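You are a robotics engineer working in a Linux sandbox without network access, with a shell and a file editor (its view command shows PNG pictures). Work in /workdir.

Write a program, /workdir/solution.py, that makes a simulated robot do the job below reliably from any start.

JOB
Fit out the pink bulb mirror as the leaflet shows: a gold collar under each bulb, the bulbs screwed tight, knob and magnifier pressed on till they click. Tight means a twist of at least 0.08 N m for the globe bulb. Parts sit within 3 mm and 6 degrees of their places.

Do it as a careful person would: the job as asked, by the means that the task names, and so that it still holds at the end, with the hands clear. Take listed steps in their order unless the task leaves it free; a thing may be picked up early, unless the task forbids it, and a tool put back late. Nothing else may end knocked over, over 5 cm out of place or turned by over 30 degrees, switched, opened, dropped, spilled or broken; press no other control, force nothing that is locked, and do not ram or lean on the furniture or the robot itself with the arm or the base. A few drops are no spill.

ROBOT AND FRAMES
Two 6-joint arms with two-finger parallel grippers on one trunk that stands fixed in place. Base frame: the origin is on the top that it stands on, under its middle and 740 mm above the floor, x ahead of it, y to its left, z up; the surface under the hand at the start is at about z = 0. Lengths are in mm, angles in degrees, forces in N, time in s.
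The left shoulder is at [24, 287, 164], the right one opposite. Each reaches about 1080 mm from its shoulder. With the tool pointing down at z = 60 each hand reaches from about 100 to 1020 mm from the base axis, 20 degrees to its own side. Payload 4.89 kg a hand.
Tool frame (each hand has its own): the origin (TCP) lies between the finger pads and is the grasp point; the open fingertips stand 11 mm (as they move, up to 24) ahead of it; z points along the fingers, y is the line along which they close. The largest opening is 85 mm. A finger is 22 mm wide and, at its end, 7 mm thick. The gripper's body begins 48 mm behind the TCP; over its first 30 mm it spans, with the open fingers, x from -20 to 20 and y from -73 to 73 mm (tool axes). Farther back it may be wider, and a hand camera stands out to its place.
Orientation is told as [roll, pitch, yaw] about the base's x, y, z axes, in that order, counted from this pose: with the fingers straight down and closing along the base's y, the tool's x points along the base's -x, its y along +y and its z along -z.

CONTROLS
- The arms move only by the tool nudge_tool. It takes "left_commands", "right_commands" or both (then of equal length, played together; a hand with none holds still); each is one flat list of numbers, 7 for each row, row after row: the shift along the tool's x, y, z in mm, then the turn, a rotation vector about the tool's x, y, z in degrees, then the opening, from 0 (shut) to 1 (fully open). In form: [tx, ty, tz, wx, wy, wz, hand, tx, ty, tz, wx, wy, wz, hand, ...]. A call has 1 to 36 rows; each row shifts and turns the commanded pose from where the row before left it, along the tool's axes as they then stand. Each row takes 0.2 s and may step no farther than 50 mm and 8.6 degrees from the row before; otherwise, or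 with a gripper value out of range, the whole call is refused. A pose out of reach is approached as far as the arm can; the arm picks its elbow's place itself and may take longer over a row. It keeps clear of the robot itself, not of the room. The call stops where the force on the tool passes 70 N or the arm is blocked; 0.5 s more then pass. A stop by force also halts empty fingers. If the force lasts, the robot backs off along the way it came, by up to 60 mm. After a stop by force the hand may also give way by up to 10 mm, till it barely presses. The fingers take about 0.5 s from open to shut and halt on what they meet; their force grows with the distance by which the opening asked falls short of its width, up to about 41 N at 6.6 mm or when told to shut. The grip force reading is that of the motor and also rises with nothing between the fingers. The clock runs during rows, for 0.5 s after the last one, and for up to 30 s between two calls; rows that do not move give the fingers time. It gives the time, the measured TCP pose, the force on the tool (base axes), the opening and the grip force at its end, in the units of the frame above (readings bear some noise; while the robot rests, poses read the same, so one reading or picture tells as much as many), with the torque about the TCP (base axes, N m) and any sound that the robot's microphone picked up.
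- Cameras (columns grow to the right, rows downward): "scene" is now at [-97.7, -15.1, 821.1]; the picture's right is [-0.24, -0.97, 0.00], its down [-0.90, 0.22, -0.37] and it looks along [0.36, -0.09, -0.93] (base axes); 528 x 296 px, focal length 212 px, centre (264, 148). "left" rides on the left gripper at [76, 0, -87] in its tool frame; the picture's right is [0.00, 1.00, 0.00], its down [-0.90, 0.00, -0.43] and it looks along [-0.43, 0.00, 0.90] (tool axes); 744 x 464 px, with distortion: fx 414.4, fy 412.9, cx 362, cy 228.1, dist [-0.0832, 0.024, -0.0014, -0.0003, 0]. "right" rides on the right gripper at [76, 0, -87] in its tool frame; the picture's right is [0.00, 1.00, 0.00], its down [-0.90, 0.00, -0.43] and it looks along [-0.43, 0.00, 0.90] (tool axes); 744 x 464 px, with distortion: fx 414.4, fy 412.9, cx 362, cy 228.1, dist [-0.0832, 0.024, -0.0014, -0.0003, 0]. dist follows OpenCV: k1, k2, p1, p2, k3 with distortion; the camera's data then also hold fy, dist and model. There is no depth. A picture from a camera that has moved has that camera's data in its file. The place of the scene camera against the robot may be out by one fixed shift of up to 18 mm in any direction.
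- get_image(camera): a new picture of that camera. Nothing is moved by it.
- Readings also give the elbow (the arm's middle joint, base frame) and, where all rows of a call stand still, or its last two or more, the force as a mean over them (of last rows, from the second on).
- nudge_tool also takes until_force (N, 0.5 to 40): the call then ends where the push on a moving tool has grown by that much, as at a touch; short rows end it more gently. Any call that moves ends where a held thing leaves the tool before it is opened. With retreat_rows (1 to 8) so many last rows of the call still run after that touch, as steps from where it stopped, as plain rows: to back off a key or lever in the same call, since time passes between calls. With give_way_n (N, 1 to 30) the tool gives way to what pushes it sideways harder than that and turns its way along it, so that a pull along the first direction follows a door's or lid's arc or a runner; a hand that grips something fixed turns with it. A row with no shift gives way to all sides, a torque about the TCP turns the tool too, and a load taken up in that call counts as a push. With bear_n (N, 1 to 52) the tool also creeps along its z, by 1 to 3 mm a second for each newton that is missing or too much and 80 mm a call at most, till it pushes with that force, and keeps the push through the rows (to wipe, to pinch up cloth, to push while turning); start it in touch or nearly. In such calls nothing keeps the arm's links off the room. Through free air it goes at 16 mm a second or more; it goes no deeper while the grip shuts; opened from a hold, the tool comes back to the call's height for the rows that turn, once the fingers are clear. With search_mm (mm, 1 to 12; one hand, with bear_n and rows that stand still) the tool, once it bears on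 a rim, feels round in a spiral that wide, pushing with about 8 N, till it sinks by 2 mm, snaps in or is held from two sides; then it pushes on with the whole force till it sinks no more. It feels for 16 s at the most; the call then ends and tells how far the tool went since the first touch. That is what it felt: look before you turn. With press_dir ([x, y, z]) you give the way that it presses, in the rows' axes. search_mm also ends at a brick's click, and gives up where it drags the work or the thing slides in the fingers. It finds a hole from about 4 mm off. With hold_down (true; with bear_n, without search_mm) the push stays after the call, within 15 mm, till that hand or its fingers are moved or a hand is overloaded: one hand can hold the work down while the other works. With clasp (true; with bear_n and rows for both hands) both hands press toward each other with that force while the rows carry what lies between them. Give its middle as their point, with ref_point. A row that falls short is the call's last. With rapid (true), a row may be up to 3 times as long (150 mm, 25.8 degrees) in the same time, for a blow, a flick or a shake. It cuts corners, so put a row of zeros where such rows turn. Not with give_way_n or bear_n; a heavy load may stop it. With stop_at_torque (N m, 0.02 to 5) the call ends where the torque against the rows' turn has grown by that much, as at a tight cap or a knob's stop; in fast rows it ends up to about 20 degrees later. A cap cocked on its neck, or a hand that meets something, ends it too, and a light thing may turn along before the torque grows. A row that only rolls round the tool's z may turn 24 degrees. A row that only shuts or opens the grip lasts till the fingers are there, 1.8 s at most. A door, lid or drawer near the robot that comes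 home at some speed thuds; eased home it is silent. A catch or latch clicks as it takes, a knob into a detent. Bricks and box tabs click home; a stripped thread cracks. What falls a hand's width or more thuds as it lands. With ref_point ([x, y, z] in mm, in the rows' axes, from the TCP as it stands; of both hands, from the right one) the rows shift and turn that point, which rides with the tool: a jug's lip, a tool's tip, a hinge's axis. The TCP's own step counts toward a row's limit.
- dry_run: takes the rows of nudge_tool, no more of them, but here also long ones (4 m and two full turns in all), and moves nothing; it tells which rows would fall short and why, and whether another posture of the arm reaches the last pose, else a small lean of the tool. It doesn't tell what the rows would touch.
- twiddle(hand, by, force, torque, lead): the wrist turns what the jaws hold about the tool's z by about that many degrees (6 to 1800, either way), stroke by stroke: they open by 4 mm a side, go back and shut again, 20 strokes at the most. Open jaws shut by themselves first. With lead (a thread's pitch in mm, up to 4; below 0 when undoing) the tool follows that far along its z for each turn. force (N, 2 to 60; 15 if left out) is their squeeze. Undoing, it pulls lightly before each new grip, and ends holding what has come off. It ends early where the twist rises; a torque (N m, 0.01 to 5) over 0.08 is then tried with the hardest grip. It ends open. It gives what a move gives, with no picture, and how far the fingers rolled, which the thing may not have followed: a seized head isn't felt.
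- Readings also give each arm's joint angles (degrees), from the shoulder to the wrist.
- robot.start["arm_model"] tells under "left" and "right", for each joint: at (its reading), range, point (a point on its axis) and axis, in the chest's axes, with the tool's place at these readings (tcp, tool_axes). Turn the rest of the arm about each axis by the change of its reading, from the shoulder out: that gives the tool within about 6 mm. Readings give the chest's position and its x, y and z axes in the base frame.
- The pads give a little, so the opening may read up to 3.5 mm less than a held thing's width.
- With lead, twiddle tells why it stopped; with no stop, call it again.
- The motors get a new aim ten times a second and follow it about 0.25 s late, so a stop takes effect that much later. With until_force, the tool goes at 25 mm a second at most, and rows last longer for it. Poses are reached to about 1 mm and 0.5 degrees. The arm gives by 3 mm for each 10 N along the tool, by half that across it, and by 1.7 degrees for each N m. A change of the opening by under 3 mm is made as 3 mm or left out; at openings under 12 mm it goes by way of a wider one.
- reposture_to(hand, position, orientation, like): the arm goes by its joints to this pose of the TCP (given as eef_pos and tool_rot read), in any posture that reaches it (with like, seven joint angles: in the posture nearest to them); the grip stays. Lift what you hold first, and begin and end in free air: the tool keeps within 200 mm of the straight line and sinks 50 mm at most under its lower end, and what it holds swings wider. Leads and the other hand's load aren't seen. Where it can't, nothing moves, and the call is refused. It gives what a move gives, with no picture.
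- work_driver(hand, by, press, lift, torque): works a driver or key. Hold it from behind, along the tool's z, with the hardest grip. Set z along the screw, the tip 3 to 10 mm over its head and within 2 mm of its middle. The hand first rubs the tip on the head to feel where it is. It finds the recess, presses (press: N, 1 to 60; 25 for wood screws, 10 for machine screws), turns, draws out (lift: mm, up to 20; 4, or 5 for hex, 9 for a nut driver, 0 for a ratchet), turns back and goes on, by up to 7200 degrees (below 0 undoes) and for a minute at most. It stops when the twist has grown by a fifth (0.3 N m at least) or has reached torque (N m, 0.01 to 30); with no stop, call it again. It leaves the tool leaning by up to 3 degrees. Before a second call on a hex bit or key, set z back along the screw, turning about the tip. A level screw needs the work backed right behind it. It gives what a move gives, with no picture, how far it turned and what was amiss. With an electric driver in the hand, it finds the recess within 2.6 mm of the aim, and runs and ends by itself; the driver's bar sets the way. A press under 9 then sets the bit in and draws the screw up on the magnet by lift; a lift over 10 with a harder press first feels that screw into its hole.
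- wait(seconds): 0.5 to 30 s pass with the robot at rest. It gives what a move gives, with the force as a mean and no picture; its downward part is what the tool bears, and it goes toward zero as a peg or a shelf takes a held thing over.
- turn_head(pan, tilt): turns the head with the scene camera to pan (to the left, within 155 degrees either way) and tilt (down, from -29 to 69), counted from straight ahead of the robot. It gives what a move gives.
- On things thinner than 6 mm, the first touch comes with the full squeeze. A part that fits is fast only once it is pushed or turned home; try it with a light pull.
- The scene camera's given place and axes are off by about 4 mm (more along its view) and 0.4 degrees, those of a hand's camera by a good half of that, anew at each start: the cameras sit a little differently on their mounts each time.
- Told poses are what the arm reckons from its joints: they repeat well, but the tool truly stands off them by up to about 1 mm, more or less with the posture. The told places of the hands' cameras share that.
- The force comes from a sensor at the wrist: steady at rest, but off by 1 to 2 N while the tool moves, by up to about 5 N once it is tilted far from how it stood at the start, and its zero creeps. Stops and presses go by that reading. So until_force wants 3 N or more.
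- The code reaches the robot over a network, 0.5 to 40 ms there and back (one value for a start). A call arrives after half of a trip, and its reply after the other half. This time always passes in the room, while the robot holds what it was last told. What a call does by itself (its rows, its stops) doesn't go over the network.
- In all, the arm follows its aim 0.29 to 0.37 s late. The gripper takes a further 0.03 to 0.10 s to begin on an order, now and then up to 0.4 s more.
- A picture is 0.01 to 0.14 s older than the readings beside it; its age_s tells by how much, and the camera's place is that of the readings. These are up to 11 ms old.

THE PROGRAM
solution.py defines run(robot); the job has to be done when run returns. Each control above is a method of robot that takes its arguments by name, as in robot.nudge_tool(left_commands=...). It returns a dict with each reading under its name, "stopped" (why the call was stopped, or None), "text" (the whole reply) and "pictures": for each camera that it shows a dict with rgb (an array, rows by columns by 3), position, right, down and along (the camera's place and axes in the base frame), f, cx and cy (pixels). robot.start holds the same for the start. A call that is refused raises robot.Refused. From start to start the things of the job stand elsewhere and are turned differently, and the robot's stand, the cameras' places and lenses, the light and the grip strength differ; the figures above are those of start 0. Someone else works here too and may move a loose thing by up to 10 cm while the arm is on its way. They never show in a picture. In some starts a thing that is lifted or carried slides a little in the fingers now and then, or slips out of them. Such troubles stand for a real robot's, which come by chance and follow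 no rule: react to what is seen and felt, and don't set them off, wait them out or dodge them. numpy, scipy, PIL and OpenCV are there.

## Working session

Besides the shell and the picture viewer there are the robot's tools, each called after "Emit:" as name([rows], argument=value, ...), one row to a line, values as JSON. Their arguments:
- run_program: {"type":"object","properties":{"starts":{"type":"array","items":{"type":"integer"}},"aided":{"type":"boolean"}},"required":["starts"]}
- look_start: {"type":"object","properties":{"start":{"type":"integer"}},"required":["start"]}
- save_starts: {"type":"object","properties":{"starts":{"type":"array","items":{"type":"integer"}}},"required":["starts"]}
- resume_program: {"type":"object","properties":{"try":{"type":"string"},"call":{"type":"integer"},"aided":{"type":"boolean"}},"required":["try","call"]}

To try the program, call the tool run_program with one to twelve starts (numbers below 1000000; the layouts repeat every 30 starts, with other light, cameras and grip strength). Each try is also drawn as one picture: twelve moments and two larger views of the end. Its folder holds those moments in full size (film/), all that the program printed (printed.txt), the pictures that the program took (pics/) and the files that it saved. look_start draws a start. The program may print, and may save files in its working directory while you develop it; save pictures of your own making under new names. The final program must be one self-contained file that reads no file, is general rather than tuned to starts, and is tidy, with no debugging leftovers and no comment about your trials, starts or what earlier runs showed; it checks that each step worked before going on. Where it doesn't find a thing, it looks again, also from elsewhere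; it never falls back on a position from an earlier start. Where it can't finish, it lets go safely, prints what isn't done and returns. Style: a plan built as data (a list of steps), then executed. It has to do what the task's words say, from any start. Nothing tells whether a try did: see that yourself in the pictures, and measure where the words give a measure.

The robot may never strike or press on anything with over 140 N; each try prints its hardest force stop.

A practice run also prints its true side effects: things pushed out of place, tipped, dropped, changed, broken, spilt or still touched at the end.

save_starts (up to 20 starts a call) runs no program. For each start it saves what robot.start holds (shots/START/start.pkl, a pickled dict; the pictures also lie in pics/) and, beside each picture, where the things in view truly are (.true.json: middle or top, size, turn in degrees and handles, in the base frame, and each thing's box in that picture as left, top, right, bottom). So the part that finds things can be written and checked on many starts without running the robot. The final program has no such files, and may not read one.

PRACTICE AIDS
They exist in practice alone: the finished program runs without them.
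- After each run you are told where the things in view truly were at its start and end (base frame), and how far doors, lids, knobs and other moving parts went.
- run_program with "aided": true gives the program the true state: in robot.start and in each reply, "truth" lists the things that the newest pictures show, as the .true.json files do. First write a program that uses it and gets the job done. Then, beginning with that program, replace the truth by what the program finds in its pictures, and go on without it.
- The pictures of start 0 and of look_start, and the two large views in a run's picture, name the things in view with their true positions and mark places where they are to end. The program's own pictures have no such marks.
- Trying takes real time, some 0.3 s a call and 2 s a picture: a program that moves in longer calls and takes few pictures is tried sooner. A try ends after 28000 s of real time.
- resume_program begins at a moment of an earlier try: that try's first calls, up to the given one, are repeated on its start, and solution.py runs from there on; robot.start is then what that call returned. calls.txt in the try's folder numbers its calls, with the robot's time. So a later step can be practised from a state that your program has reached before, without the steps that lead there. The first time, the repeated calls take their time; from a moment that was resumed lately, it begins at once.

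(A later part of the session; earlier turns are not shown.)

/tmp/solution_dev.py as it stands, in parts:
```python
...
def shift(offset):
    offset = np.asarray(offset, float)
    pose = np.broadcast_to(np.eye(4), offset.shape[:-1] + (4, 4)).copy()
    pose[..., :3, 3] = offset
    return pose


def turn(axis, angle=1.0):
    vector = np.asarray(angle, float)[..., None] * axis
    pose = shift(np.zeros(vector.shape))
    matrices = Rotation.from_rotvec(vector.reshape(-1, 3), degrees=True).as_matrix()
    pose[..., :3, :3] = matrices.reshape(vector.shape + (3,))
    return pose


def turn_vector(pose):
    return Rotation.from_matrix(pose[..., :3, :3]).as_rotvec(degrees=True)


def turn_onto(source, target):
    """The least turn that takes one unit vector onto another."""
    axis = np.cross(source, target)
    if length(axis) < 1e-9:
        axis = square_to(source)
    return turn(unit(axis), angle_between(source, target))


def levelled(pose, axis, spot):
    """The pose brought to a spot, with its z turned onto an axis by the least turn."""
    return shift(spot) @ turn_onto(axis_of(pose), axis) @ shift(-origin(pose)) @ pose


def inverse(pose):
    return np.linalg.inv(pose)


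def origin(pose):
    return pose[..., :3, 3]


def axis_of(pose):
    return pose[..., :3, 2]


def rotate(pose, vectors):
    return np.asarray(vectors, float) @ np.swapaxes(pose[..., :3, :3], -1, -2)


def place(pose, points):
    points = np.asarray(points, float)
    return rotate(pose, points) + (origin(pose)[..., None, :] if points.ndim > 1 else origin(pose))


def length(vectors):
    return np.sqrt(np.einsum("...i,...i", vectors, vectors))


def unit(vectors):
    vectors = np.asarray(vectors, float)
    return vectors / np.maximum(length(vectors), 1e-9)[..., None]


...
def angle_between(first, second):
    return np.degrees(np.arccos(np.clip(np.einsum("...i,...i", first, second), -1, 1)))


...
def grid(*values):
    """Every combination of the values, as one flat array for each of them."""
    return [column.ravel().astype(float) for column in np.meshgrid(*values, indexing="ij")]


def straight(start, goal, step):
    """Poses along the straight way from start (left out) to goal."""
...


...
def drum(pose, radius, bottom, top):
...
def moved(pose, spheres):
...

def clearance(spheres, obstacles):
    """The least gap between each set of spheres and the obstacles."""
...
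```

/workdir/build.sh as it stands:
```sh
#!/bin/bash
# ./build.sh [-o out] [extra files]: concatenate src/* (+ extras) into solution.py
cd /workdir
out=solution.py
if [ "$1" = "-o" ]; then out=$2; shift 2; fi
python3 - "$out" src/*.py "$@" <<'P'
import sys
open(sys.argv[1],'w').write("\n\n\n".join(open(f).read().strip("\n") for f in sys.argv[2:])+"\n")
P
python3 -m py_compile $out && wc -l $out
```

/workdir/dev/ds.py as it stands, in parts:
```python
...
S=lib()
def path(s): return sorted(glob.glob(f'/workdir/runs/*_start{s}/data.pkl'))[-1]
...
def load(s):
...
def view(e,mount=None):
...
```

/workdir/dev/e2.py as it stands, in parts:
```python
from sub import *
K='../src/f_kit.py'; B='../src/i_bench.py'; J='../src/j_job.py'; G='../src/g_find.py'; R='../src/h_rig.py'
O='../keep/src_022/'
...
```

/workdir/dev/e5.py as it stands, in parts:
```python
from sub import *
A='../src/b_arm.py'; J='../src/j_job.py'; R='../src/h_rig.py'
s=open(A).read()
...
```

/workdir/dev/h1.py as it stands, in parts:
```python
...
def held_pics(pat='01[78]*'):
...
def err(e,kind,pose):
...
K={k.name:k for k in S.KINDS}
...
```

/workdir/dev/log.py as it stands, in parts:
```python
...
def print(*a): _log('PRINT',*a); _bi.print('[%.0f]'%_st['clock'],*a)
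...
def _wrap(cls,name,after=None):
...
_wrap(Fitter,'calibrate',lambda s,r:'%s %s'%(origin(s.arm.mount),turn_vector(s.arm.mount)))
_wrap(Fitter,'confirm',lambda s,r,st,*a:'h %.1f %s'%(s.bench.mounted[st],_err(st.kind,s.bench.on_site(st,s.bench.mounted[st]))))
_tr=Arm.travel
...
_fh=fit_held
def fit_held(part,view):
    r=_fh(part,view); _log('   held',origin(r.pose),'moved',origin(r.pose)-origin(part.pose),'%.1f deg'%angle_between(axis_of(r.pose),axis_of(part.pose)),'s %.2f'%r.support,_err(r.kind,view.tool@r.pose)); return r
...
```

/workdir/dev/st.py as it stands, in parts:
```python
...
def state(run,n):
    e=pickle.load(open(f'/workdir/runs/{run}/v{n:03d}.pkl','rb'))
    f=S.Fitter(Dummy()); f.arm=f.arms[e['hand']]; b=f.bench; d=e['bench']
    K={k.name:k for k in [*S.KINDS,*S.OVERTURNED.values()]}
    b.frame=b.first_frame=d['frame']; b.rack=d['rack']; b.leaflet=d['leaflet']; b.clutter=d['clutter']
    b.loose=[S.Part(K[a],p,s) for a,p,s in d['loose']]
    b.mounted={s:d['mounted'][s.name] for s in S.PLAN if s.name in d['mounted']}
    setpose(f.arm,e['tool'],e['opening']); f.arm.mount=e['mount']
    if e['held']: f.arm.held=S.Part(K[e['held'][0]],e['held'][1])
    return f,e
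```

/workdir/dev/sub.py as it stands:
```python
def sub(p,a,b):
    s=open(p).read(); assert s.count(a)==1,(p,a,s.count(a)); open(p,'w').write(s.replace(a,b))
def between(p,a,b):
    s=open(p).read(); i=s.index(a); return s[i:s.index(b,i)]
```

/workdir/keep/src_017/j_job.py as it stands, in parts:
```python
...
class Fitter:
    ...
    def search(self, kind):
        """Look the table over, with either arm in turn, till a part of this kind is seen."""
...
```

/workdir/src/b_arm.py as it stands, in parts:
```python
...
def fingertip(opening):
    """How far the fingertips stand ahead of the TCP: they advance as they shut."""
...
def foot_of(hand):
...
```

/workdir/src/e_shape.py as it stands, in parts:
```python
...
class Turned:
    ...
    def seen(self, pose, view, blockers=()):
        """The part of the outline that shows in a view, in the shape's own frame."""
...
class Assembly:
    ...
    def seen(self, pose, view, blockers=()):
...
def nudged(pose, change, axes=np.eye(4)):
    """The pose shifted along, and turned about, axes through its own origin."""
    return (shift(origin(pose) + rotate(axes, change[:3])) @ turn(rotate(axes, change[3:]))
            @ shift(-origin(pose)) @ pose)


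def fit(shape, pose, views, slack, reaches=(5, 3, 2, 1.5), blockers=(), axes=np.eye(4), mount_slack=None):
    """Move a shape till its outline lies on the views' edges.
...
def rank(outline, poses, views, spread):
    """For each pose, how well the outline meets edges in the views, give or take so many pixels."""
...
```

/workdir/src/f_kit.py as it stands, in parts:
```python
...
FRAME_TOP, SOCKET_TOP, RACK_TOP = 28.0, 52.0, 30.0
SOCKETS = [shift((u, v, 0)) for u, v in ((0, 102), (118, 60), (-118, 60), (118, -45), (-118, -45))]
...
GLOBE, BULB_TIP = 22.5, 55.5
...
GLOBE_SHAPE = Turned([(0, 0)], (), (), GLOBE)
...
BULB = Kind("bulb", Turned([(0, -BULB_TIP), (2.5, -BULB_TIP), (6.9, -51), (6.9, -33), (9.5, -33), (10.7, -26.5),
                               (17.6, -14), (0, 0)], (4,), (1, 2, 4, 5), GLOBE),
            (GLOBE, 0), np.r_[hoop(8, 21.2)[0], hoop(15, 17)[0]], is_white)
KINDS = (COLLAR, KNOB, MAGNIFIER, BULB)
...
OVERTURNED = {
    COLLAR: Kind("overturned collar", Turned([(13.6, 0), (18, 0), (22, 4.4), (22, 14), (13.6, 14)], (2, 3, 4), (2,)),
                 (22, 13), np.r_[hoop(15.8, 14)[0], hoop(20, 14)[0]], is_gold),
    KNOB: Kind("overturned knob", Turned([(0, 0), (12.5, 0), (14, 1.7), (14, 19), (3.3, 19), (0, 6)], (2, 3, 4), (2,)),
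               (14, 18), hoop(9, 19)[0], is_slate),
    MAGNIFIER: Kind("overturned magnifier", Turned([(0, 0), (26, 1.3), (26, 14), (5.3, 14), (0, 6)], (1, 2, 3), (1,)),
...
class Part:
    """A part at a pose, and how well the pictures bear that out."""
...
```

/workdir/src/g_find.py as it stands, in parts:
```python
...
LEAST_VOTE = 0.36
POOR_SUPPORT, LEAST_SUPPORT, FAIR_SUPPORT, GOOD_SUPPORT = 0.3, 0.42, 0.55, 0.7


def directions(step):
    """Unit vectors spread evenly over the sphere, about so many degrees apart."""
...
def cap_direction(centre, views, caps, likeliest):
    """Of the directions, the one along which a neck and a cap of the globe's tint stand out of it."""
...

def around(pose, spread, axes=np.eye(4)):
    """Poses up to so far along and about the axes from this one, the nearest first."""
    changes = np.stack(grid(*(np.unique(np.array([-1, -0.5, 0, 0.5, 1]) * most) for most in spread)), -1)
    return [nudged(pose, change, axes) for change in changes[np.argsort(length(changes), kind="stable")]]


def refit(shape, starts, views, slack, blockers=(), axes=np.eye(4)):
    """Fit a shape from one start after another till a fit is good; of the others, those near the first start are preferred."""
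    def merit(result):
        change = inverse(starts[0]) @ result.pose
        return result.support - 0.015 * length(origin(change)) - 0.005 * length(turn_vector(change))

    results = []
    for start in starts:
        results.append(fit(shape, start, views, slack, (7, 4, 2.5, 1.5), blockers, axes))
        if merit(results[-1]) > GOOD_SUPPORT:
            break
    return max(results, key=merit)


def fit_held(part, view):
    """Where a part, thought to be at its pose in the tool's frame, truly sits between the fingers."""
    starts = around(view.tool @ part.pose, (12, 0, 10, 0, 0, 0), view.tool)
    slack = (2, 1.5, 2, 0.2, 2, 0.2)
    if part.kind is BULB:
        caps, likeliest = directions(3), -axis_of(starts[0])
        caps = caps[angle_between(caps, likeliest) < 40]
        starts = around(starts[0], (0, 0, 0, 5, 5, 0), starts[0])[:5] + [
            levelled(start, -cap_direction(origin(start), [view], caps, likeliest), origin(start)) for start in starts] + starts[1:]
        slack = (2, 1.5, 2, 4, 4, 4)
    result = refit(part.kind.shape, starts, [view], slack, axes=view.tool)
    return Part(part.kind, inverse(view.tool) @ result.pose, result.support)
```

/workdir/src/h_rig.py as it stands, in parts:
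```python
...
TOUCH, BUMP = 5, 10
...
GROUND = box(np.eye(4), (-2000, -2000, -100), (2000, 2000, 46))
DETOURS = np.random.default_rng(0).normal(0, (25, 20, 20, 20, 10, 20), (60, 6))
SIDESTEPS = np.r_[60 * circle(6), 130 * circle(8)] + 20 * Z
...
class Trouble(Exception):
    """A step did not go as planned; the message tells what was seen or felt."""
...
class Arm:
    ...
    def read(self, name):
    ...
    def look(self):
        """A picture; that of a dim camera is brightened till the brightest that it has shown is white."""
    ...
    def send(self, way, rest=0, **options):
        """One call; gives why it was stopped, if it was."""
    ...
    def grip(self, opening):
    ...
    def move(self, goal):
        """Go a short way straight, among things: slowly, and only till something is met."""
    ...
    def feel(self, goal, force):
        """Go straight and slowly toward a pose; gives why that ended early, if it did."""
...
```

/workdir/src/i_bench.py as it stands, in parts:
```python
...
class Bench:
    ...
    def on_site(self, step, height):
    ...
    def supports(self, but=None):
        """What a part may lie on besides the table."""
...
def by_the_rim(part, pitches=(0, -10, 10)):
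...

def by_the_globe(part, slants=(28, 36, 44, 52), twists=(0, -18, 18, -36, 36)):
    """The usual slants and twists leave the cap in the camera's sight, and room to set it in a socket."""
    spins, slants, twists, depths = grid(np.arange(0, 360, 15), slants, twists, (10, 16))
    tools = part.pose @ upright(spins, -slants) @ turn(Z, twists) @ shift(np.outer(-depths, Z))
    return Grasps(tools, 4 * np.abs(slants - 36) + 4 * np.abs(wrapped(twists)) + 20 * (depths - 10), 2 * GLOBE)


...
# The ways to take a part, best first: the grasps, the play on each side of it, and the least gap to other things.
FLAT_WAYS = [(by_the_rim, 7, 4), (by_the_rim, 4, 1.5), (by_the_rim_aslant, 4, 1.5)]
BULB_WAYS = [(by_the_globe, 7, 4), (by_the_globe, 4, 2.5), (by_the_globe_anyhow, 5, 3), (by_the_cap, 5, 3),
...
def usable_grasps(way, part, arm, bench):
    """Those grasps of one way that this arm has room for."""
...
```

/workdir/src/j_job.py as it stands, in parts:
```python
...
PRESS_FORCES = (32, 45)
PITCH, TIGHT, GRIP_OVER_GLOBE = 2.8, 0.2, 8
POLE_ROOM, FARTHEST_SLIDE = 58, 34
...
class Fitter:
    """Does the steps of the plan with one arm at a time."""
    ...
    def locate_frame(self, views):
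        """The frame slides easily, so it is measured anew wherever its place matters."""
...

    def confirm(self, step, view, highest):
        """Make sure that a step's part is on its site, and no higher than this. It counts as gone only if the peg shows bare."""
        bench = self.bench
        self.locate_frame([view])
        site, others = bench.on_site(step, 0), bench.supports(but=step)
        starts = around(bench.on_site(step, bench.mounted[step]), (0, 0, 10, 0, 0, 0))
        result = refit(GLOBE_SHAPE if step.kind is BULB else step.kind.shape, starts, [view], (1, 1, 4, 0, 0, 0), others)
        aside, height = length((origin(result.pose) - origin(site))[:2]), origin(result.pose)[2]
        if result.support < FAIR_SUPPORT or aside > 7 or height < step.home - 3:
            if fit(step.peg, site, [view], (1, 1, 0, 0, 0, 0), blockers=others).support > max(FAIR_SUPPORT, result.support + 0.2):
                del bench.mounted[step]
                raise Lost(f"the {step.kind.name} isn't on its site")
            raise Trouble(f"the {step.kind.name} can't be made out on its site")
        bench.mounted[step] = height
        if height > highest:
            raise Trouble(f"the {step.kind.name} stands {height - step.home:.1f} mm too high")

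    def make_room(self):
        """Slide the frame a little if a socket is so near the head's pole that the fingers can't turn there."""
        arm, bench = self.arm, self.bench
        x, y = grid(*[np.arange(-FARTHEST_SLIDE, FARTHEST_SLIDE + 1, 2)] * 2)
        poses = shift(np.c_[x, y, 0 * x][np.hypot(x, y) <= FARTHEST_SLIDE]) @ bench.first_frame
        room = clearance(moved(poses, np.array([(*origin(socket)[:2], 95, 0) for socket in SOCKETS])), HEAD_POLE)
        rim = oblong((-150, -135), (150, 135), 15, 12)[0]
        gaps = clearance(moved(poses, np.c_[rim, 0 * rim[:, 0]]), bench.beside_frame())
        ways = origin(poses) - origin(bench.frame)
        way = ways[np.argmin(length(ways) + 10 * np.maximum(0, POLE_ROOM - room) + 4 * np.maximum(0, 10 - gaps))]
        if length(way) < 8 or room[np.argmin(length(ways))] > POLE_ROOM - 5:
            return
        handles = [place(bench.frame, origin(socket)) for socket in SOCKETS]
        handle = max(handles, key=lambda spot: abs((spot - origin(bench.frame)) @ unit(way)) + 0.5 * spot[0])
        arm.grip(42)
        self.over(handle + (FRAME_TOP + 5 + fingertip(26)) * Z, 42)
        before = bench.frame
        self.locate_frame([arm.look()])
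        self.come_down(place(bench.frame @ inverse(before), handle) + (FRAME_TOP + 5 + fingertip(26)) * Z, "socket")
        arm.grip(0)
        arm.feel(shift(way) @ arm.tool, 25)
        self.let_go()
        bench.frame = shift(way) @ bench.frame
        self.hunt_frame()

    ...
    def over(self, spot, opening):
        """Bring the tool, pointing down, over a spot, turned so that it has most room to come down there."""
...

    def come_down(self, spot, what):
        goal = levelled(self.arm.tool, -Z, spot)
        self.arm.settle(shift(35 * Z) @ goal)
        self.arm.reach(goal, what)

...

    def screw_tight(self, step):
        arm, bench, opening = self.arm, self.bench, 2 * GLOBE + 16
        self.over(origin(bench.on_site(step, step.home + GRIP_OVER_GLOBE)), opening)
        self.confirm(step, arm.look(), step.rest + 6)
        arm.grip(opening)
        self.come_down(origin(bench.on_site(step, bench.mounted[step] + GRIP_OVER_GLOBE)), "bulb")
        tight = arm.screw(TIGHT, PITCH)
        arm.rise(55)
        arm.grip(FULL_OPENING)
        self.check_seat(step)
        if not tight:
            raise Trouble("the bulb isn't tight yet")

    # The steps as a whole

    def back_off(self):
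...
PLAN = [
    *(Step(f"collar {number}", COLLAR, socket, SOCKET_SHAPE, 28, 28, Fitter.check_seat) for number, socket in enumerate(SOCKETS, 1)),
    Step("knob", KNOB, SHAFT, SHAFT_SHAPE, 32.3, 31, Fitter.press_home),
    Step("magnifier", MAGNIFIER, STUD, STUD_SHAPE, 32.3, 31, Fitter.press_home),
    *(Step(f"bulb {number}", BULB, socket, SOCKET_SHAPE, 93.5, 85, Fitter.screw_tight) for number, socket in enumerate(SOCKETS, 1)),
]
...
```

```bash
cd /workdir && cp -r src keep/src_034 && python3 - <<'P'
import sys; sys.path.insert(0,'dev')
from sub import sub,between
sub('src/e_shape.py','''    """The pose shifted along, and turned about, axes through its own origin."""
    return (shift(origin(pose) + rotate(axes, change[:3])) @ turn(rotate(axes, change[3:]))
''','''    """The pose shifted along, and turned about, axes through its own origin."""
    return (shift(origin(pose) + rotate(axes, change[..., :3])) @ turn(rotate(axes, change[..., 3:]))
''')
sub('src/g_find.py',between('src/g_find.py','def around(','def fit_held('),'''def around(pose, spread, axes=np.eye(4)):
    """Poses up to so far along and about the axes from this one, the nearest first."""
    changes = np.stack(grid(*(np.unique(np.array([-1, -0.5, 0, 0.5, 1]) * most) for most in spread)), -1)
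    return list(nudged(pose, changes[np.argsort(length(changes), kind="stable")], axes))


def doubt(guess, poses):
    """By how much less a fit counts for being so far from the guess."""
    changes = inverse(guess) @ poses
    return 0.015 * length(origin(changes)) + 0.005 * length(turn_vector(changes))


def narrowed(shape, guess, view, spread, axes=np.eye(4)):
    """The likeliest poses about so far along and about the axes from the guess, by an ever finer search."""
    outline, poses = shape.seen(guess, view), guess[None]
    for pixels, share in ((5, 1), (3, 0.3), (1, 0.12)) if len(outline[0]) else ():
        poses = nudged(poses[:, None], share * SCATTER[:len(SCATTER) // len(poses)] * spread, axes).reshape(-1, 4, 4)
        scores = rank(outline, poses, [view], pixels) / len(outline[0]) - doubt(guess, poses)
        poses = poses[np.argsort(-scores)[:40]]
    return list(poses[:12])


def refit(shape, starts, views, slack, blockers=(), axes=np.eye(4)):
    """Fit a shape from one start after another till a fit is good. The first start is the guess."""
    def merit(result):
        return result.support - doubt(starts[0], result.pose)

    results = []
    for start in starts:
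        results.append(fit(shape, start, views, slack, (7, 4, 2.5, 1.5), blockers, axes))
        if merit(results[-1]) > GOOD_SUPPORT:
            break
    return max(results, key=merit)


''')
s=open('src/g_find.py').read()
s=s[:s.index('def fit_held(')]+'''def fit_held(part, view):
    """Where a part, thought to be at its pose in the tool's frame, truly sits between the fingers."""
    shape, guess = part.kind.shape, view.tool @ part.pose
    slid = around(guess, (12, 0, 10, 0, 0, 0), view.tool)
    spread, slack = (4, 1.5, 4, 0, 3, 0), (2, 1.5, 2, 0.2, 2, 0.2)
    if part.kind is BULB:
        caps, likeliest = directions(3), -axis_of(guess)
        caps = caps[angle_between(caps, likeliest) < 45]
        slid = [levelled(pose, -cap_direction(origin(pose), [view], caps, likeliest), origin(pose)) for pose in slid]
        spread, slack = (4, 1.5, 4, 4, 6, 4), (2, 1.5, 2, 4, 4, 4)
    result = refit(shape, [guess, *narrowed(shape, guess, view, spread, view.tool), *slid], [view], slack, axes=view.tool)
    return Part(part.kind, inverse(view.tool) @ result.pose, result.support)
'''
open('src/g_find.py','w').write(s)
sub('src/g_find.py','''GOOD_SUPPORT = 0.3, 0.42, 0.55, 0.7
''','''GOOD_SUPPORT = 0.3, 0.42, 0.55, 0.7
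SCATTER = np.random.default_rng(0).normal(0, 1, (2000, 6))
''')
sub('src/h_rig.py','DETOURS = np.random.default_rng(0).normal(0, (25, 20, 20, 20, 10, 20), (60, 6))','DETOURS = SCATTER[:60] * (25, 20, 20, 20, 10, 20)')
sub('src/i_bench.py','''def by_the_globe(part,''','''def by_the_rim_steeply(part):
    return by_the_rim(part, (-32, 32, -42, 42, -52, 52))


def by_the_globe(part,''')
sub('src/i_bench.py','(by_the_rim_aslant, 4, 1.5)]','(by_the_rim_aslant, 4, 1.5), (by_the_rim_steeply, 4, 1.5)]')
sub('src/j_job.py',between('src/j_job.py','    def confirm(','        aside, height ='),'''    def confirm(self, step, view, highest):
        """Make sure that a step's part is on its site, and no higher than this; gives its place.

        It counts as gone only if the peg shows bare. A bulb that isn't screwed in yet may lean.
        """
        bench = self.bench
        self.locate_frame([view])
        site, others = bench.on_site(step, 0), bench.supports(but=step)
        shape, starts = step.kind.shape, around(bench.on_site(step, bench.mounted[step]), (0, 0, 10, 0, 0, 0))
        if step.kind is BULB:
            shape, starts = GLOBE_SHAPE, starts + narrowed(GLOBE_SHAPE, starts[0], view, (6, 6, 2, 0, 0, 0))
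        result = refit(shape, starts, [view], (1, 1, 4, 0, 0, 0), others)
''')
sub('src/j_job.py','or aside > 7 or height','or aside > (13 if step.kind is BULB else 7) or height')
sub('src/j_job.py','''mm too high")
''','''mm too high")
        return origin(result.pose)
''')
sub('src/j_job.py','''        self.come_down(place(bench.frame @ inverse(before), handle) + (FRAME_TOP + 5 + fingertip(26)) * Z, "socket")
''','''        self.come_down(levelled(arm.tool, -Z, place(bench.frame @ inverse(before), handle)), "socket")
''')
sub('src/j_job.py','''        handles = [place(bench.frame, origin(socket)) for socket in SOCKETS]
''','''        handles = [place(bench.frame @ socket, (FRAME_TOP + 5 + fingertip(26)) * Z) for socket in SOCKETS]
''')
sub('src/j_job.py','self.over(handle + (FRAME_TOP + 5 + fingertip(26)) * Z, 42)','self.over(handle, 42)')
sub('src/j_job.py','''    def come_down(self, spot, what):
        goal = levelled(self.arm.tool, -Z, spot)
''','''    def come_down(self, goal, what):
''')
sub('src/j_job.py',between('src/j_job.py','    def screw_tight(','        tight = arm.screw'),'''    def screw_tight(self, step):
        """Take the globe from above, set the bulb upright if it leans, and turn it till the twist rises."""
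        arm, bench, opening = self.arm, self.bench, 2 * GLOBE + 16
        self.over(origin(bench.on_site(step, step.home + GRIP_OVER_GLOBE)), opening)
        globe = self.confirm(step, arm.look(), step.rest + 6)
        goal = levelled(arm.tool, -Z, origin(bench.on_site(step, globe[2] + GRIP_OVER_GLOBE)))
        pivot = origin(bench.on_site(step, step.rest - BULB_TIP + 8))
        arm.grip(opening)
        if angle_between(unit(globe - pivot), Z) > MOST_LEAN:
            self.come_down(shift(pivot) @ turn_onto(Z, unit(globe - pivot)) @ shift(-pivot) @ goal, "bulb")
            arm.grip(0)
            arm.move(goal)
        else:
            self.come_down(goal, "bulb")
''')
sub('src/j_job.py','PITCH, TIGHT, GRIP_OVER_GLOBE = 2.8, 0.2, 8','PITCH, TIGHT, GRIP_OVER_GLOBE, MOST_LEAN = 2.8, 0.2, 8, 4.5')
sub('dev/log.py',"""_wrap(Fitter,'confirm',lambda s,r,st,*a:'h %.1f %s'%(s.bench.mounted[st],""","""_wrap(Fitter,'confirm',lambda s,r,st,*a:'aside %.1f h %.1f %s'%(length((r-origin(s.bench.on_site(st,0)))[:2]),s.bench.mounted[st],""")
P
cat > dev/lean.py <<'P'
# harness: bulbs only, each left leaning in its socket
PLAN[:]=[s for s in PLAN if s.kind is BULB]
_lg=Fitter.let_go
_so=Fitter.set_on
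def _set_on(self,step):
    _st['step']=step
    try: return _so(self,step)
    finally: _st['step']=None
Fitter.set_on=_set_on
def _let_go(self):
    step=_st.get('step'); arm=self.arm
    if step and step in self.bench.mounted:
        k=PLAN.index(step); pivot=origin(self.bench.on_site(step,46)); a=np.radians(70*k+20)
        arm.send(straight(arm.tool,shift(pivot)@turn(np.array([np.cos(a),np.sin(a),0]),9)@shift(-pivot)@arm.tool,3),rest=1,until_force=10)
        global MOST_LEAN
        MOST_LEAN=4.5 if k<3 else 99
    _lg(self)
Fitter.let_go=_let_go
P
./build.sh dev/log.py dev/lean.py; cd dev; cat > c8.py <<'P'
from h1 import *
for run,ns in (('034_start286',(73,74,75,76,77,78,79,67,68)),('034_start98',(70,71,72))):
  for n in ns:
    f,e=state(run,n); step=list(f.bench.mounted)[-1]
    try: g=f.confirm(step,view(e,e['mount']),99.5); print(run,n,step.name,g-S.origin(f.bench.on_site(step,0)))
    except S.Trouble as t: print(run,n,t)
rows={}
for r in ('027*',):
  for e in held_pics(r)[::2]:
    k=K[e['held'][0]]; h=S.fit_held(S.Part(k,e['held'][1]),view(e,e['mount'])); d,a=err(e,k,h.pose)
    rows.setdefault(k.name,[]).append((S.length(d),a,h.support))
for k,r in rows.items(): print(k,len(r),np.max(r,0),np.min(r,0))
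P
OMP_NUM_THREADS=1 python3 c8.py
```

```text
1935 solution.py
034_start286 73 bulb 3 [ 9.91 -3.65 92.93]
034_start286 74 bulb 3 [ 9.59 -3.41 92.81]
034_start286 75 bulb 3 [ 9.54 -3.3  92.89]
034_start286 76 bulb 3 [ 9.65 -3.   92.88]
034_start286 77 bulb 3 [ 9.61 -3.16 93.04]
034_start286 78 bulb 3 [ 9.58 -3.82 92.58]
034_start286 79 bulb 3 [ 9.09 -3.1  93.77]
034_start286 67 bulb 2 [ 0.11 -0.37 93.57]
034_start286 68 bulb 2 [-0.44 -0.19 85.79]
034_start98 70 bulb 2 [-0.27  0.05 93.8 ]
034_start98 71 the bulb can't be made out on its site
034_start98 72 bulb 2 [ 0.13 -0.37 85.39]
collar 29 [2.64 1.18 0.94] [0.4  0.01 0.67]
magnifier 5 [2.1  0.82 0.99] [0.8  0.37 0.84]
bulb 30 [2.34 2.08 0.84] [0.64 0.01 0.63]
knob 7 [2.13 0.68 0.9 ] [0.17 0.03 0.65]
```

Emit:
run_program(starts=[70,71], aided=true)

```text
start 70: the program ran to its end; ended at 934 s after 307 calls; force stops 0; side effects: none; picture: runs/035_start70/film.png
truly, at the start (base frame, mm): mirror frame middle [241.0, 34.0, 26.0], turned 168.0 degrees; bulb collar middle [259.0, 277.0, 7.0], turned -96.0 degrees; bulb collar middle [405.0, 336.0, 7.0], turned 39.0 degrees; bulb collar middle [597.0, 338.0, 7.0], turned -93.0 degrees; bulb collar middle [129.0, 242.0, 7.0], turned 74.0 degrees; bulb collar middle [497.0, 375.0, 7.0], turned -110.0 degrees; globe bulb middle [476.0, -147.0, 17.0], turned -79.0 degrees; globe bulb middle [239.0, -220.0, 46.0], turned -18.0 degrees; globe bulb middle [124.0, -209.0, 17.0], turned 170.0 degrees; globe bulb middle [416.0, -300.0, 17.0], turned 180.0 degrees; globe bulb middle [290.0, -349.0, 17.0], turned -98.0 degrees; dimmer knob middle [274.0, 384.0, 10.0], turned 15.0 degrees; round magnifier middle [471.0, 200.0, 7.0], turned -61.0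 degrees; mirror leaflet middle [624.0, 25.0, 133.0], turned -90.0 degrees; grommet cover middle [417.0, 475.0, 7.0], turned -90.0 degrees; bulb rack middle [355.0, -220.0, 15.0], turned -90.0 degrees
truly, at the end (base frame, mm): mirror frame middle [241.0, 36.0, 26.0], turned 168.0 degrees; bulb collar middle [259.0, 277.0, 7.0], turned -96.0 degrees; bulb collar middle [405.0, 336.0, 7.0], turned 39.0 degrees; bulb collar middle [597.0, 338.0, 7.0], turned -93.0 degrees; bulb collar middle [129.0, 242.0, 7.0], turned 74.0 degrees; bulb collar middle [497.0, 375.0, 7.0], turned -110.0 degrees; globe bulb middle [113.0, 2.0, 68.0], turned -19.0 degrees; globe bulb middle [219.0, -64.0, 68.0], turned -38.0 degrees; globe bulb middle [343.0, -48.0, 68.0], turned -161.0 degrees; globe bulb middle [135.0, 105.0, 68.0], turned -43.0 degrees; globe bulb middle [365.0, 55.0, 68.0], turned -69.0 degrees; dimmer knob middle [274.0, 384.0, 10.0], turned 15.0 degrees; round magnifier middle [471.0, 200.0, 7.0], turned -61.0 degrees; bulb rack middle [355.0, -220.0, 15.0], turned -90.0 degrees; mirror leaflet middle [624.0, 25.0, 133.0], turned -90.0 degrees
[934] The mirror is fitted out.

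start 71: the program ran to its end; ended at 846 s after 261 calls; force stops 0; side effects: none; picture: runs/035_start71/film.png
truly, at the start (base frame, mm): mirror frame middle [364.0, 38.0, 26.0], turned -95.0 degrees; bulb collar middle [45.0, 232.0, 7.0], turned 18.0 degrees; bulb collar middle [380.0, 255.0, 7.0], turned 98.0 degrees; bulb collar middle [141.0, 140.0, 7.0], turned -73.0 degrees; bulb collar middle [431.0, 362.0, 7.0], turned -100.0 degrees; bulb collar middle [302.0, 292.0, 7.0], turned -5.0 degrees; globe bulb middle [304.0, -173.0, 46.0], turned -67.0 degrees; globe bulb middle [422.0, -342.0, 17.0], turned -100.0 degrees; globe bulb middle [207.0, -304.0, 17.0], turned 62.0 degrees; globe bulb middle [385.0, -212.0, 46.0], turned -92.0 degrees; globe bulb middle [521.0, -288.0, 17.0], turned -73.0 degrees; dimmer knob middle [331.0, 368.0, 10.0], turned 19.0 degrees; round magnifier middle [568.0, 297.0, 7.0], turned -114.0 degrees; mirror leaflet middle [624.0, 25.0, 133.0], turned -90.0 degrees; grommet cover middle [417.0, 475.0, 7.0], turned -90.0 degrees; bulb rack middle [327.0, -211.0, 15.0], turned -92.0 degrees
truly, at the end (base frame, mm): mirror frame middle [361.0, 40.0, 26.0], turned -94.0 degrees; bulb collar middle [45.0, 232.0, 7.0], turned 18.0 degrees; bulb collar middle [380.0, 255.0, 7.0], turned 98.0 degrees; bulb collar middle [141.0, 140.0, 7.0], turned -73.0 degrees; bulb collar middle [431.0, 362.0, 7.0], turned -100.0 degrees; bulb collar middle [302.0, 292.0, 7.0], turned -5.0 degrees; globe bulb middle [412.0, -82.0, 68.0], turned -60.0 degrees; globe bulb middle [324.0, 160.0, 68.0], turned -49.0 degrees; globe bulb middle [429.0, 153.0, 68.0], turned 48.0 degrees; globe bulb middle [462.0, 32.0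, 68.0], turned -56.0 degrees; globe bulb middle [307.0, -75.0, 68.0], turned -37.0 degrees; dimmer knob middle [331.0, 368.0, 10.0], turned 19.0 degrees; round magnifier middle [568.0, 297.0, 7.0], turned -114.0 degrees; bulb rack middle [327.0, -211.0, 15.0], turned -92.0 degrees; mirror leaflet middle [624.0, 25.0, 133.0], turned -90.0 degrees
[846] The mirror is fitted out.
```

```bash
cd /workdir && for r in 035_start70 035_start71; do grep -E "\-> confirm|twiddle" runs/$r/log.txt | sed -E "s/\{'by'.*lead': 2.8\}//" | cut -c1-190; done
```

```text
[  89  158.4 p21]  -> confirm [221.4 -65.7  93.6] aside 0.6 h 93.6 err [-1.2  0.1  0.1] tilt 0/0 cpu 0.2
[  95  234.2 p21]    twiddle left  [220.0, -66.2, 98.6] F [0.7, 0.0, 0.9] op 64.4  {'fingers rolled': 910.0, 'strokes': 6}
[  96  260.5 p21]    twiddle left  [219.8, -66.6, 98.2] F [-0.2, 0.1, 1.3] op 64.4 the twist at the wrist rose to the torque asked fo {'fingers rolled': 132.0, 'strokes': 3}
[ 101  265.4 p22]  -> confirm [220.7 -65.4  85.4] aside 0.7 h 85.4 err [-1.   0.5  0.9] tilt 0/0 cpu 0.4
[ 132  322.9 p27]  -> confirm [114.    1.   93.7] aside 0.3 h 93.7 err [0.1 0.8 0.2] tilt 0/0 cpu 0.3
[ 136  395.9 p27]    twiddle left  [112.9, 2.9, 96.1] F [0.2, -0.2, 0.9] op 64.0  {'fingers rolled': 940.0, 'strokes': 6}
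[ 137  422.3 p27]    twiddle left  [113.3, 2.9, 95.8] F [0.3, 0.4, 0.6] op 64.4 the twist at the wrist rose to the torque asked fo {'fingers rolled': 127.0, 'strokes': 3}
[ 142  427.1 p28]  -> confirm [113.5   3.4  85.6] aside 0.6 h 85.6 err [-1.1  0.3  1.1] tilt 0/0 cpu 0.3
[ 171  476.2 p33]  -> confirm [344.6 -48.5  93.5] aside 0.8 h 93.5 err [-1.8 -1.2  0. ] tilt 0/0 cpu 0.3
[ 175  561.0 p33]    twiddle left  [345.0, -48.7, 94.0] F [0.1, 1.0, 1.2] op 64.0 the twist at the wrist rose to the torque asked fo {'fingers rolled': 1078.0, 'strokes': 8}
[ 180  565.9 p34]  -> confirm [345.4 -47.2  85.3] aside 0.4 h 85.3 err [-0.3  0.5  0.8] tilt 0/0 cpu 0.3
[ 237  665.1 p47]  -> confirm [135.4 106.3  93.7] aside 0.2 h 93.7 err [-0.7  0.2  0.2] tilt 0/0 cpu 0.2
[ 242  749.4 p47]    twiddle right  [135.3, 104.5, 97.6] F [0.6, 0.1, 0.6] op 64.4 the twist at the wrist rose to the torque asked fo {'fingers rolled': 1068.0, 'strokes': 8}
[ 247  754.3 p48]  -> confirm [134.9 104.5  84.2] aside 0.9 h 84.2 err [-0.8 -1.2 -0.3] tilt 0/0 cpu 0.3
[ 296  841.0 p60]  -> confirm [364.4  55.1  93.5] aside 1.0 h 93.5 err [ 0.2 -0.6  0. ] tilt 0/0 cpu 0.2
[ 300  925.8 p60]    twiddle right  [365.3, 54.3, 94.0] F [-0.4, 0.0, 0.2] op 64.0 the twist at the wrist rose to the torque asked fo {'fingers rolled': 1058.0, 'strokes': 8}
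[ 305  930.6 p61]  -> confirm [363.9  54.5  85.4] aside 0.5 h 85.4 err [-1.2 -1.1  0.9] tilt 0/0 cpu 0.2
[  71  128.7 p18]  -> confirm [466.   29.1  93.2] aside 0.3 h 93.2 err [ 0.   0.5 -0.3] tilt 0/0 cpu 0.2
[  77  200.5 p18]    twiddle left  [466.7, 29.3, 96.8] F [0.2, 0.6, -0.9] op 64.4  {'fingers rolled': 930.0, 'strokes': 6}
[  78  225.6 p18]    twiddle left  [466.5, 30.2, 97.2] F [-0.3, 0.4, -0.4] op 64.4 the twist at the wrist rose to the torque asked fo {'fingers rolled': 137.0, 'strokes': 3}
[  83  230.2 p19]  -> confirm [465.7  29.9  85.5] aside 0.1 h 85.5 err [-0.3  0.1  1. ] tilt 0/0 cpu 0.4
[ 111  275.2 p24]  -> confirm [414.7 -85.7  93.3] aside 0.7 h 93.3 err [ 0.  -0.1 -0.2] tilt 0/0 cpu 0.4
[ 116  347.1 p24]    twiddle left  [415.8, -85.3, 94.9] F [-0.5, 0.0, 0.2] op 64.4  {'fingers rolled': 910.0, 'strokes': 6}
[ 117  371.6 p24]    twiddle left  [414.6, -85.2, 94.9] F [-0.3, 0.1, -0.6] op 64.4 the twist at the wrist rose to the torque asked fo {'fingers rolled': 130.0, 'strokes': 3}
[ 122  376.2 p25]  -> confirm [414.4 -85.6  85.2] aside 0.4 h 85.2 err [ 0.5 -0.2  0.7] tilt 0/0 cpu 0.2
[ 150  419.9 p30]  -> confirm [434.1 150.9  93.2] aside 0.6 h 93.2 err [-0.   0.5 -0.3] tilt 0/0 cpu 0.4
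[ 156  493.6 p30]    twiddle left  [433.4, 152.4, 96.8] F [-0.4, 0.3, -0.7] op 64.4  {'fingers rolled': 890.0, 'strokes': 6}
[ 157  527.7 p30]    twiddle left  [433.3, 152.9, 96.7] F [-0.4, 0.4, -0.2] op 64.4 the twist at the wrist rose to the torque asked fo {'fingers rolled': 182.0, 'strokes': 4}
[ 162  532.3 p31]  -> confirm [433.3 152.1  84.1] aside 0.4 h 84.1 err [ 0.5 -0.3 -0.4] tilt 0/0 cpu 0.5
[ 212  623.6 p42]  -> confirm [309.5 -75.2  93.3] aside 0.1 h 93.3 err [ 0.6 -1.3 -0.2] tilt 0/0 cpu 0.3
[ 218  706.9 p42]    twiddle right  [308.5, -73.6, 94.1] F [-0.1, 0.1, 0.8] op 64.4 the twist at the wrist rose to the torque asked fo {'fingers rolled': 1076.0, 'strokes': 8}
[ 223  711.5 p43]  -> confirm [308.7 -75.4  85.6] aside 0.3 h 85.6 err [ 0.5 -1.6  1.1] tilt 0/0 cpu 0.7
[ 250  755.6 p48]  -> confirm [325.1 159.5  93.4] aside 0.3 h 93.4 err [ 0.4 -1.5 -0.1] tilt 0/0 cpu 0.2
[ 254  836.8 p48]    twiddle right  [324.4, 160.6, 97.6] F [0.6, -0.2, 0.0] op 64.4 the twist at the wrist rose to the torque asked fo {'fingers rolled': 1083.0, 'strokes': 8}
[ 259  841.4 p49]  -> confirm [323.9 159.2  86. ] aside 0.4 h 86.0 err [ 0.  -0.5  1.5] tilt 0/0 cpu 0.4
```

```bash
cd /workdir && sed -n '376,381p' runs/034_start286/calls.txt | cut -c1-150; cat > dev/mkres.py <<'P'
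"""mkres.py run pic [statements]: write dev/resume.py, a harness that restores the fitter's state at that picture"""
import sys,pickle,glob,numpy as np
run,n=sys.argv[1],int(sys.argv[2])
e=pickle.load(open(f'/workdir/runs/{run}/v{n:03d}.pkl','rb'))
mounts={}
for k in range(1,n+1):
    x=pickle.load(open(f'/workdir/runs/{run}/v{k:03d}.pkl','rb'))
    if not np.allclose(x['mount'],np.eye(4)): mounts[x['hand']]=x['mount'].tolist()
d=e['bench']; L=lambda a:None if a is None else np.asarray(a).round(4).tolist()
st=dict(hand=e['hand'],mounts=mounts,frame=L(d['frame']),rack=L(d['rack']),leaflet=L(d['leaflet']),clutter=L(d['clutter']),loose=[(a,L(p),float(s)) for a,p,s in d['loose']],
  mounted={k:float(v) for k,v in d['mounted'].items()},held=e['held'] and (e['held'][0],L(e['held'][1])),opening=e['opening'])
open('/workdir/dev/resume.py','w').write('_S='+repr(st)+'''
def _start(self):
    b=self.bench; K={k.name:k for k in [*KINDS,*OVERTURNED.values()]}; A=np.array
    self.arm=self.arms[_S['hand']]
    for h,m in _S['mounts'].items(): self.arms[h].mount=A(m); self.arms[h].calibrated=True
    b.frame=b.first_frame=A(_S['frame']); b.rack=A(_S['rack']); b.leaflet=A(_S['leaflet']); b.clutter=A(_S['clutter']).reshape(-1,3)
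    b.loose=[Part(K[a],A(p),s) for a,p,s in _S['loose']]
    b.mounted={s:_S['mounted'][s.name] for s in _ALL if s.name in _S['mounted']}
    self.arm.asked=0.0 if _S['held'] else _S['opening']
    if _S['held']: self.arm.held=Part(K[_S['held'][0]],A(_S['held'][1]))
Fitter.start=_start
Fitter.get_bearings=Fitter.make_room=lambda self:None
_ALL=list(PLAN)
'''+'\n'.join(sys.argv[3:])+'\n')
P
python3 dev/mkres.py 034_start286 73 "PLAN[:]=PLAN[9:10]" && ./build.sh dev/log.py dev/resume.py
```

```text
376 792.2 s nudge_tool
377 792.4 s dry_run
378 795.8 s nudge_tool
379 795.8 s get_image
380 797.1 s nudge_tool
381 798.5 s nudge_tool
1931 solution.py
```

Emit:
resume_program(try="034_start286", call=378, aided=true)

```text
start 286: the program ran to its end; ended at 908 s after 27 calls; force stops 0; side effects: none; picture: runs/036_start286/film.png
truly, at the start (base frame, mm): mirror frame middle [247.0, -70.0, 26.0], turned 82.0 degrees; bulb collar middle [146.0, 151.0, 7.0], turned -147.0 degrees; bulb collar middle [570.0, 187.0, 7.0], turned 56.0 degrees; bulb collar middle [339.0, 278.0, 7.0], turned -33.0 degrees; bulb collar middle [163.0, 251.0, 7.0], turned 137.0 degrees; bulb collar middle [472.0, 299.0, 7.0], turned -141.0 degrees; globe bulb middle [469.0, -129.0, 17.0], turned -80.0 degrees; globe bulb middle [461.0, -240.0, 17.0], turned -117.0 degrees; globe bulb middle [405.0, -432.0, 17.0], turned 4.0 degrees; dimmer knob middle [462.0, 227.0, 10.0], turned 11.0 degrees; round magnifier middle [273.0, 146.0, 7.0], turned -173.0 degrees; mirror leaflet middle [630.0, -90.0, 133.0], turned -91.0 degrees; bulb rack middle [355.0, -320.0, 15.0], turned -90.0 degrees
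truly, at the end (base frame, mm): mirror frame middle [245.0, -73.0, 26.0], turned 83.0 degrees; bulb collar middle [201.0, 51.0, 35.0], turned -172.0 degrees; bulb collar middle [305.0, 38.0, 35.0], turned 39.0 degrees; bulb collar middle [172.0, -183.0, 35.0], turned -127.0 degrees; bulb collar middle [276.0, -196.0, 35.0], turned 148.0 degrees; bulb collar middle [145.0, -61.0, 35.0], turned 139.0 degrees; globe bulb middle [144.0, -60.0, 68.0], turned -44.0 degrees; globe bulb middle [469.0, -129.0, 17.0], turned -80.0 degrees; globe bulb middle [201.0, 52.0, 68.0], turned -28.0 degrees; globe bulb middle [171.0, -183.0, 68.0], turned -20.0 degrees; globe bulb middle [267.0, -423.0, 17.0], turned -8.0 degrees; dimmer knob middle [356.0, -25.0, 41.0], turned -16.0 degrees; round magnifier middle [340.0, -141.0, 38.0], turned -151.0 degrees; bulb rack middle [355.0, -320.0, 15.0], turned -90.0 degrees; mirror leaflet middle [630.0, -90.0, 133.0], turned -91.0 degrees
[811] bulb 3: the right hand ended 2 mm off its way (stopped in row 3 (right hand): the force on the tool changed by as much as was asked; the commanded pose now lies on the row's line, as far along as the tool got)
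[908] The mirror is fitted out.
```

```bash
cd /workdir && cut -c1-250 runs/036_start286/log.txt
```

```text
[   3  797.8 p1] confirm bulb 3 v1 99.5
[   3  797.8 p1]      refit FRAME [-0.9  0.2  0. ] s 0.82
[   3  797.8 p1]      refit part [10.1 -3.8 -0.5] s 0.98
[   3  797.8 p1]  -> confirm [ 179.9 -184.6   93. ] aside 10.8 h 93.0 err [-7.2  0.1 -0.5] tilt 0/13 cpu 0.5
[   5  801.0 p1]    nudge_tool right {'until_force': 10} [182.1, -184.0, 134.6] F [-0.5, 0.0, 0.6] op 61.2  
[   6  802.0 p1]    nudge_tool right {'until_force': 10} [181.6, -186.2, 134.9] F [-0.8, -0.2, 0.2] op 61.2  
[   7  803.1 p1]    nudge_tool right {'until_force': 10} [180.8, -185.1, 134.8] F [-0.3, -0.7, 0.8] op 61.2  
[   8  807.5 p1]    nudge_tool right {'until_force': 5} [181.2, -184.5, 99.3] F [-0.6, -0.2, 0.7] op 61.2  
[  10  810.6 p1]    nudge_tool right {'until_force': 10} [171.5, -182.0, 99.9] F [-7.3, 2.3, 2.3] op 43.9 stopped in row 3 (right hand): the force on the to 
[  10  810.6 p1] PRINT bulb 3: the right hand ended 2 mm off its way (stopped in row 3 (right hand): the force on the tool changed by as much as was asked; the commanded pose now lies on the row's line, as far along as the tool got)
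[  10  810.6 p1] back_off
[  16  817.9 p2] confirm bulb 3 v2 99.5
[  16  817.9 p2]      refit FRAME [-0.  -2.6  0. ] s 0.75
[  16  817.9 p2]      refit part [0.1 0.2 0.8] s 0.93
[  16  817.9 p2]  -> confirm [ 170.6 -183.7   93.8] aside 0.2 h 93.8 err [-0.5 -1.9  0.3] tilt 0/0 cpu 0.3
[  18  820.6 p2]    nudge_tool right {'until_force': 10} [170.5, -183.5, 137.1] F [0.4, -0.2, 0.0] op 61.2  
[  19  825.0 p2]    nudge_tool right {'until_force': 5} [170.7, -183.5, 101.2] F [-0.2, -0.1, 0.0] op 61.2  
[  20  899.1 p2]    twiddle right {'by': 1500, 'force': 15, 'torque': 0.2, 'lead': 2.8} [171.4, -182.3, 94.4] F [0.2, -0.1, 0.4] op 64.4 the twist at the wrist rose to the torque asked fo {'fingers rolled': 1072.0, 'strokes': 8}
[  25  904.4 p3] confirm bulb 3 v3 87.5
[  25  904.4 p3]      refit FRAME [ 0.8 -0.4  0. ] s 0.73
[  25  904.4 p3]      refit part [-0.5 -0.2 -7.9] s 0.75
[  25  904.4 p3]  -> confirm [ 170.2 -184.1   85.9] aside 0.5 h 85.9 err [-0.2 -1.   1.4] tilt 0/0 cpu 0.7
[  27  908.4 p3] PRINT The mirror is fitted out.
[  27  908.4 p3] END real 88 cpu 3
```

```bash
cd /workdir && python3 - <<'P'
import sys; sys.path.insert(0,'dev')
from sub import sub,between
sub('src/j_job.py','''            arm.move(goal)
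        else:
            self.come_down(goal, "bulb")
''','''            arm.feel(goal, BUMP)
            raise Trouble("the bulb leaned in its socket and had to be set upright")
        self.come_down(goal, "bulb")
''')
sub('src/j_job.py','"""Take the globe from above, set the bulb upright if it leans, and turn it till the twist rises."""','"""Take the globe of an upright bulb from above, and turn it till the twist rises."""')
P
cd dev; cat > m2.py <<'P'
from st import *
import multiprocessing as mp
f,e=state('034_start240',46); b=f.bench; b.loose=[]; b.mounted={}; b.frame=S.shift((330,0,0))@S.turn(S.Z,-90); b.rack=None
def code(part):
    ways=S.BULB_WAYS if part.kind is S.BULB else S.FLAT_WAYS
    for i,w in enumerate(ways):
        for h in('left','right'):
            if len(S.usable_grasps(w,part,f.arms[h],b).tools): return '%d%s'%(i,h[0])
    return '. '
def bulb(a):
    c,r,ang=a; p=c+r*np.array([np.cos(np.radians(ang)),np.sin(np.radians(ang)),0])
    out=''
    for yaw in (0,90,180,270):
        pose=S.shift(p+22.5*S.Z)@S.turn(S.Z,ang+yaw)@S.BULB_LYING
        if S.clearance(S.moved(pose,S.BULB.shape.spheres),[S.drum(S.shift(c),76 if c[1] else 48,0,25)]+b.supports())<1: out+='x'
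        else: out+=code(S.Part(S.BULB,pose))[0]
    return out
def flat(a):
    c,r,ang=a; p=c+r*np.array([np.cos(np.radians(ang)),np.sin(np.radians(ang)),0])
    return ''.join(code(S.Part(k,S.shift(p)))[0] for k in (S.COLLAR,S.KNOB,S.MAGNIFIER))
with mp.Pool(2) as P:
    print('bulb near right base (cap inward, side, outward, side)')
    for r in (102,110,120,135,150): print(r,*P.map(bulb,[(S.foot_of('right'),r,a) for a in range(-30,151,30)]),flush=True)
    print('bulb near pole')
    for r in (75,85,95,110,125): print(r,*P.map(bulb,[(np.zeros(3),r,a) for a in range(-120,1,30)]),flush=True)
    print('flat near pole')
    for r in (75,85,95,110,125): print(r,*P.map(flat,[(np.zeros(3),r,a) for a in range(0,121,30)]),flush=True)
P
OMP_NUM_THREADS=1 timeout 570 python3 m2.py
```

```text
bulb near right base (cap inward, side, outward, side)
102 x... x.3. x.3. x.3. x.3. x.3. x.3.
110 x.5. x.3. x.3. x.3. x.3. x.3. x.3.
120 x.3. x.2. x.2. x.2. x.2. x.2. x.2.
135 0222 0222 0222 0222 0222 0222 0222
150 0022 0022 0020 0020 0020 0020 0120
bulb near pole
75 x222 x222 x222 x222 x.3.
85 x122 x121 x221 x221 x222
95 x022 x020 x020 x220 x222
110 0020 0020 0020 0220 0222
125 0020 0020 0020 0020 0020
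flat near pole
75 232 222 212 000 222
85 222 222 000 000 222
95 222 212 000 000 000
110 212 000 000 000 000
125 000 000 000 000 000
```

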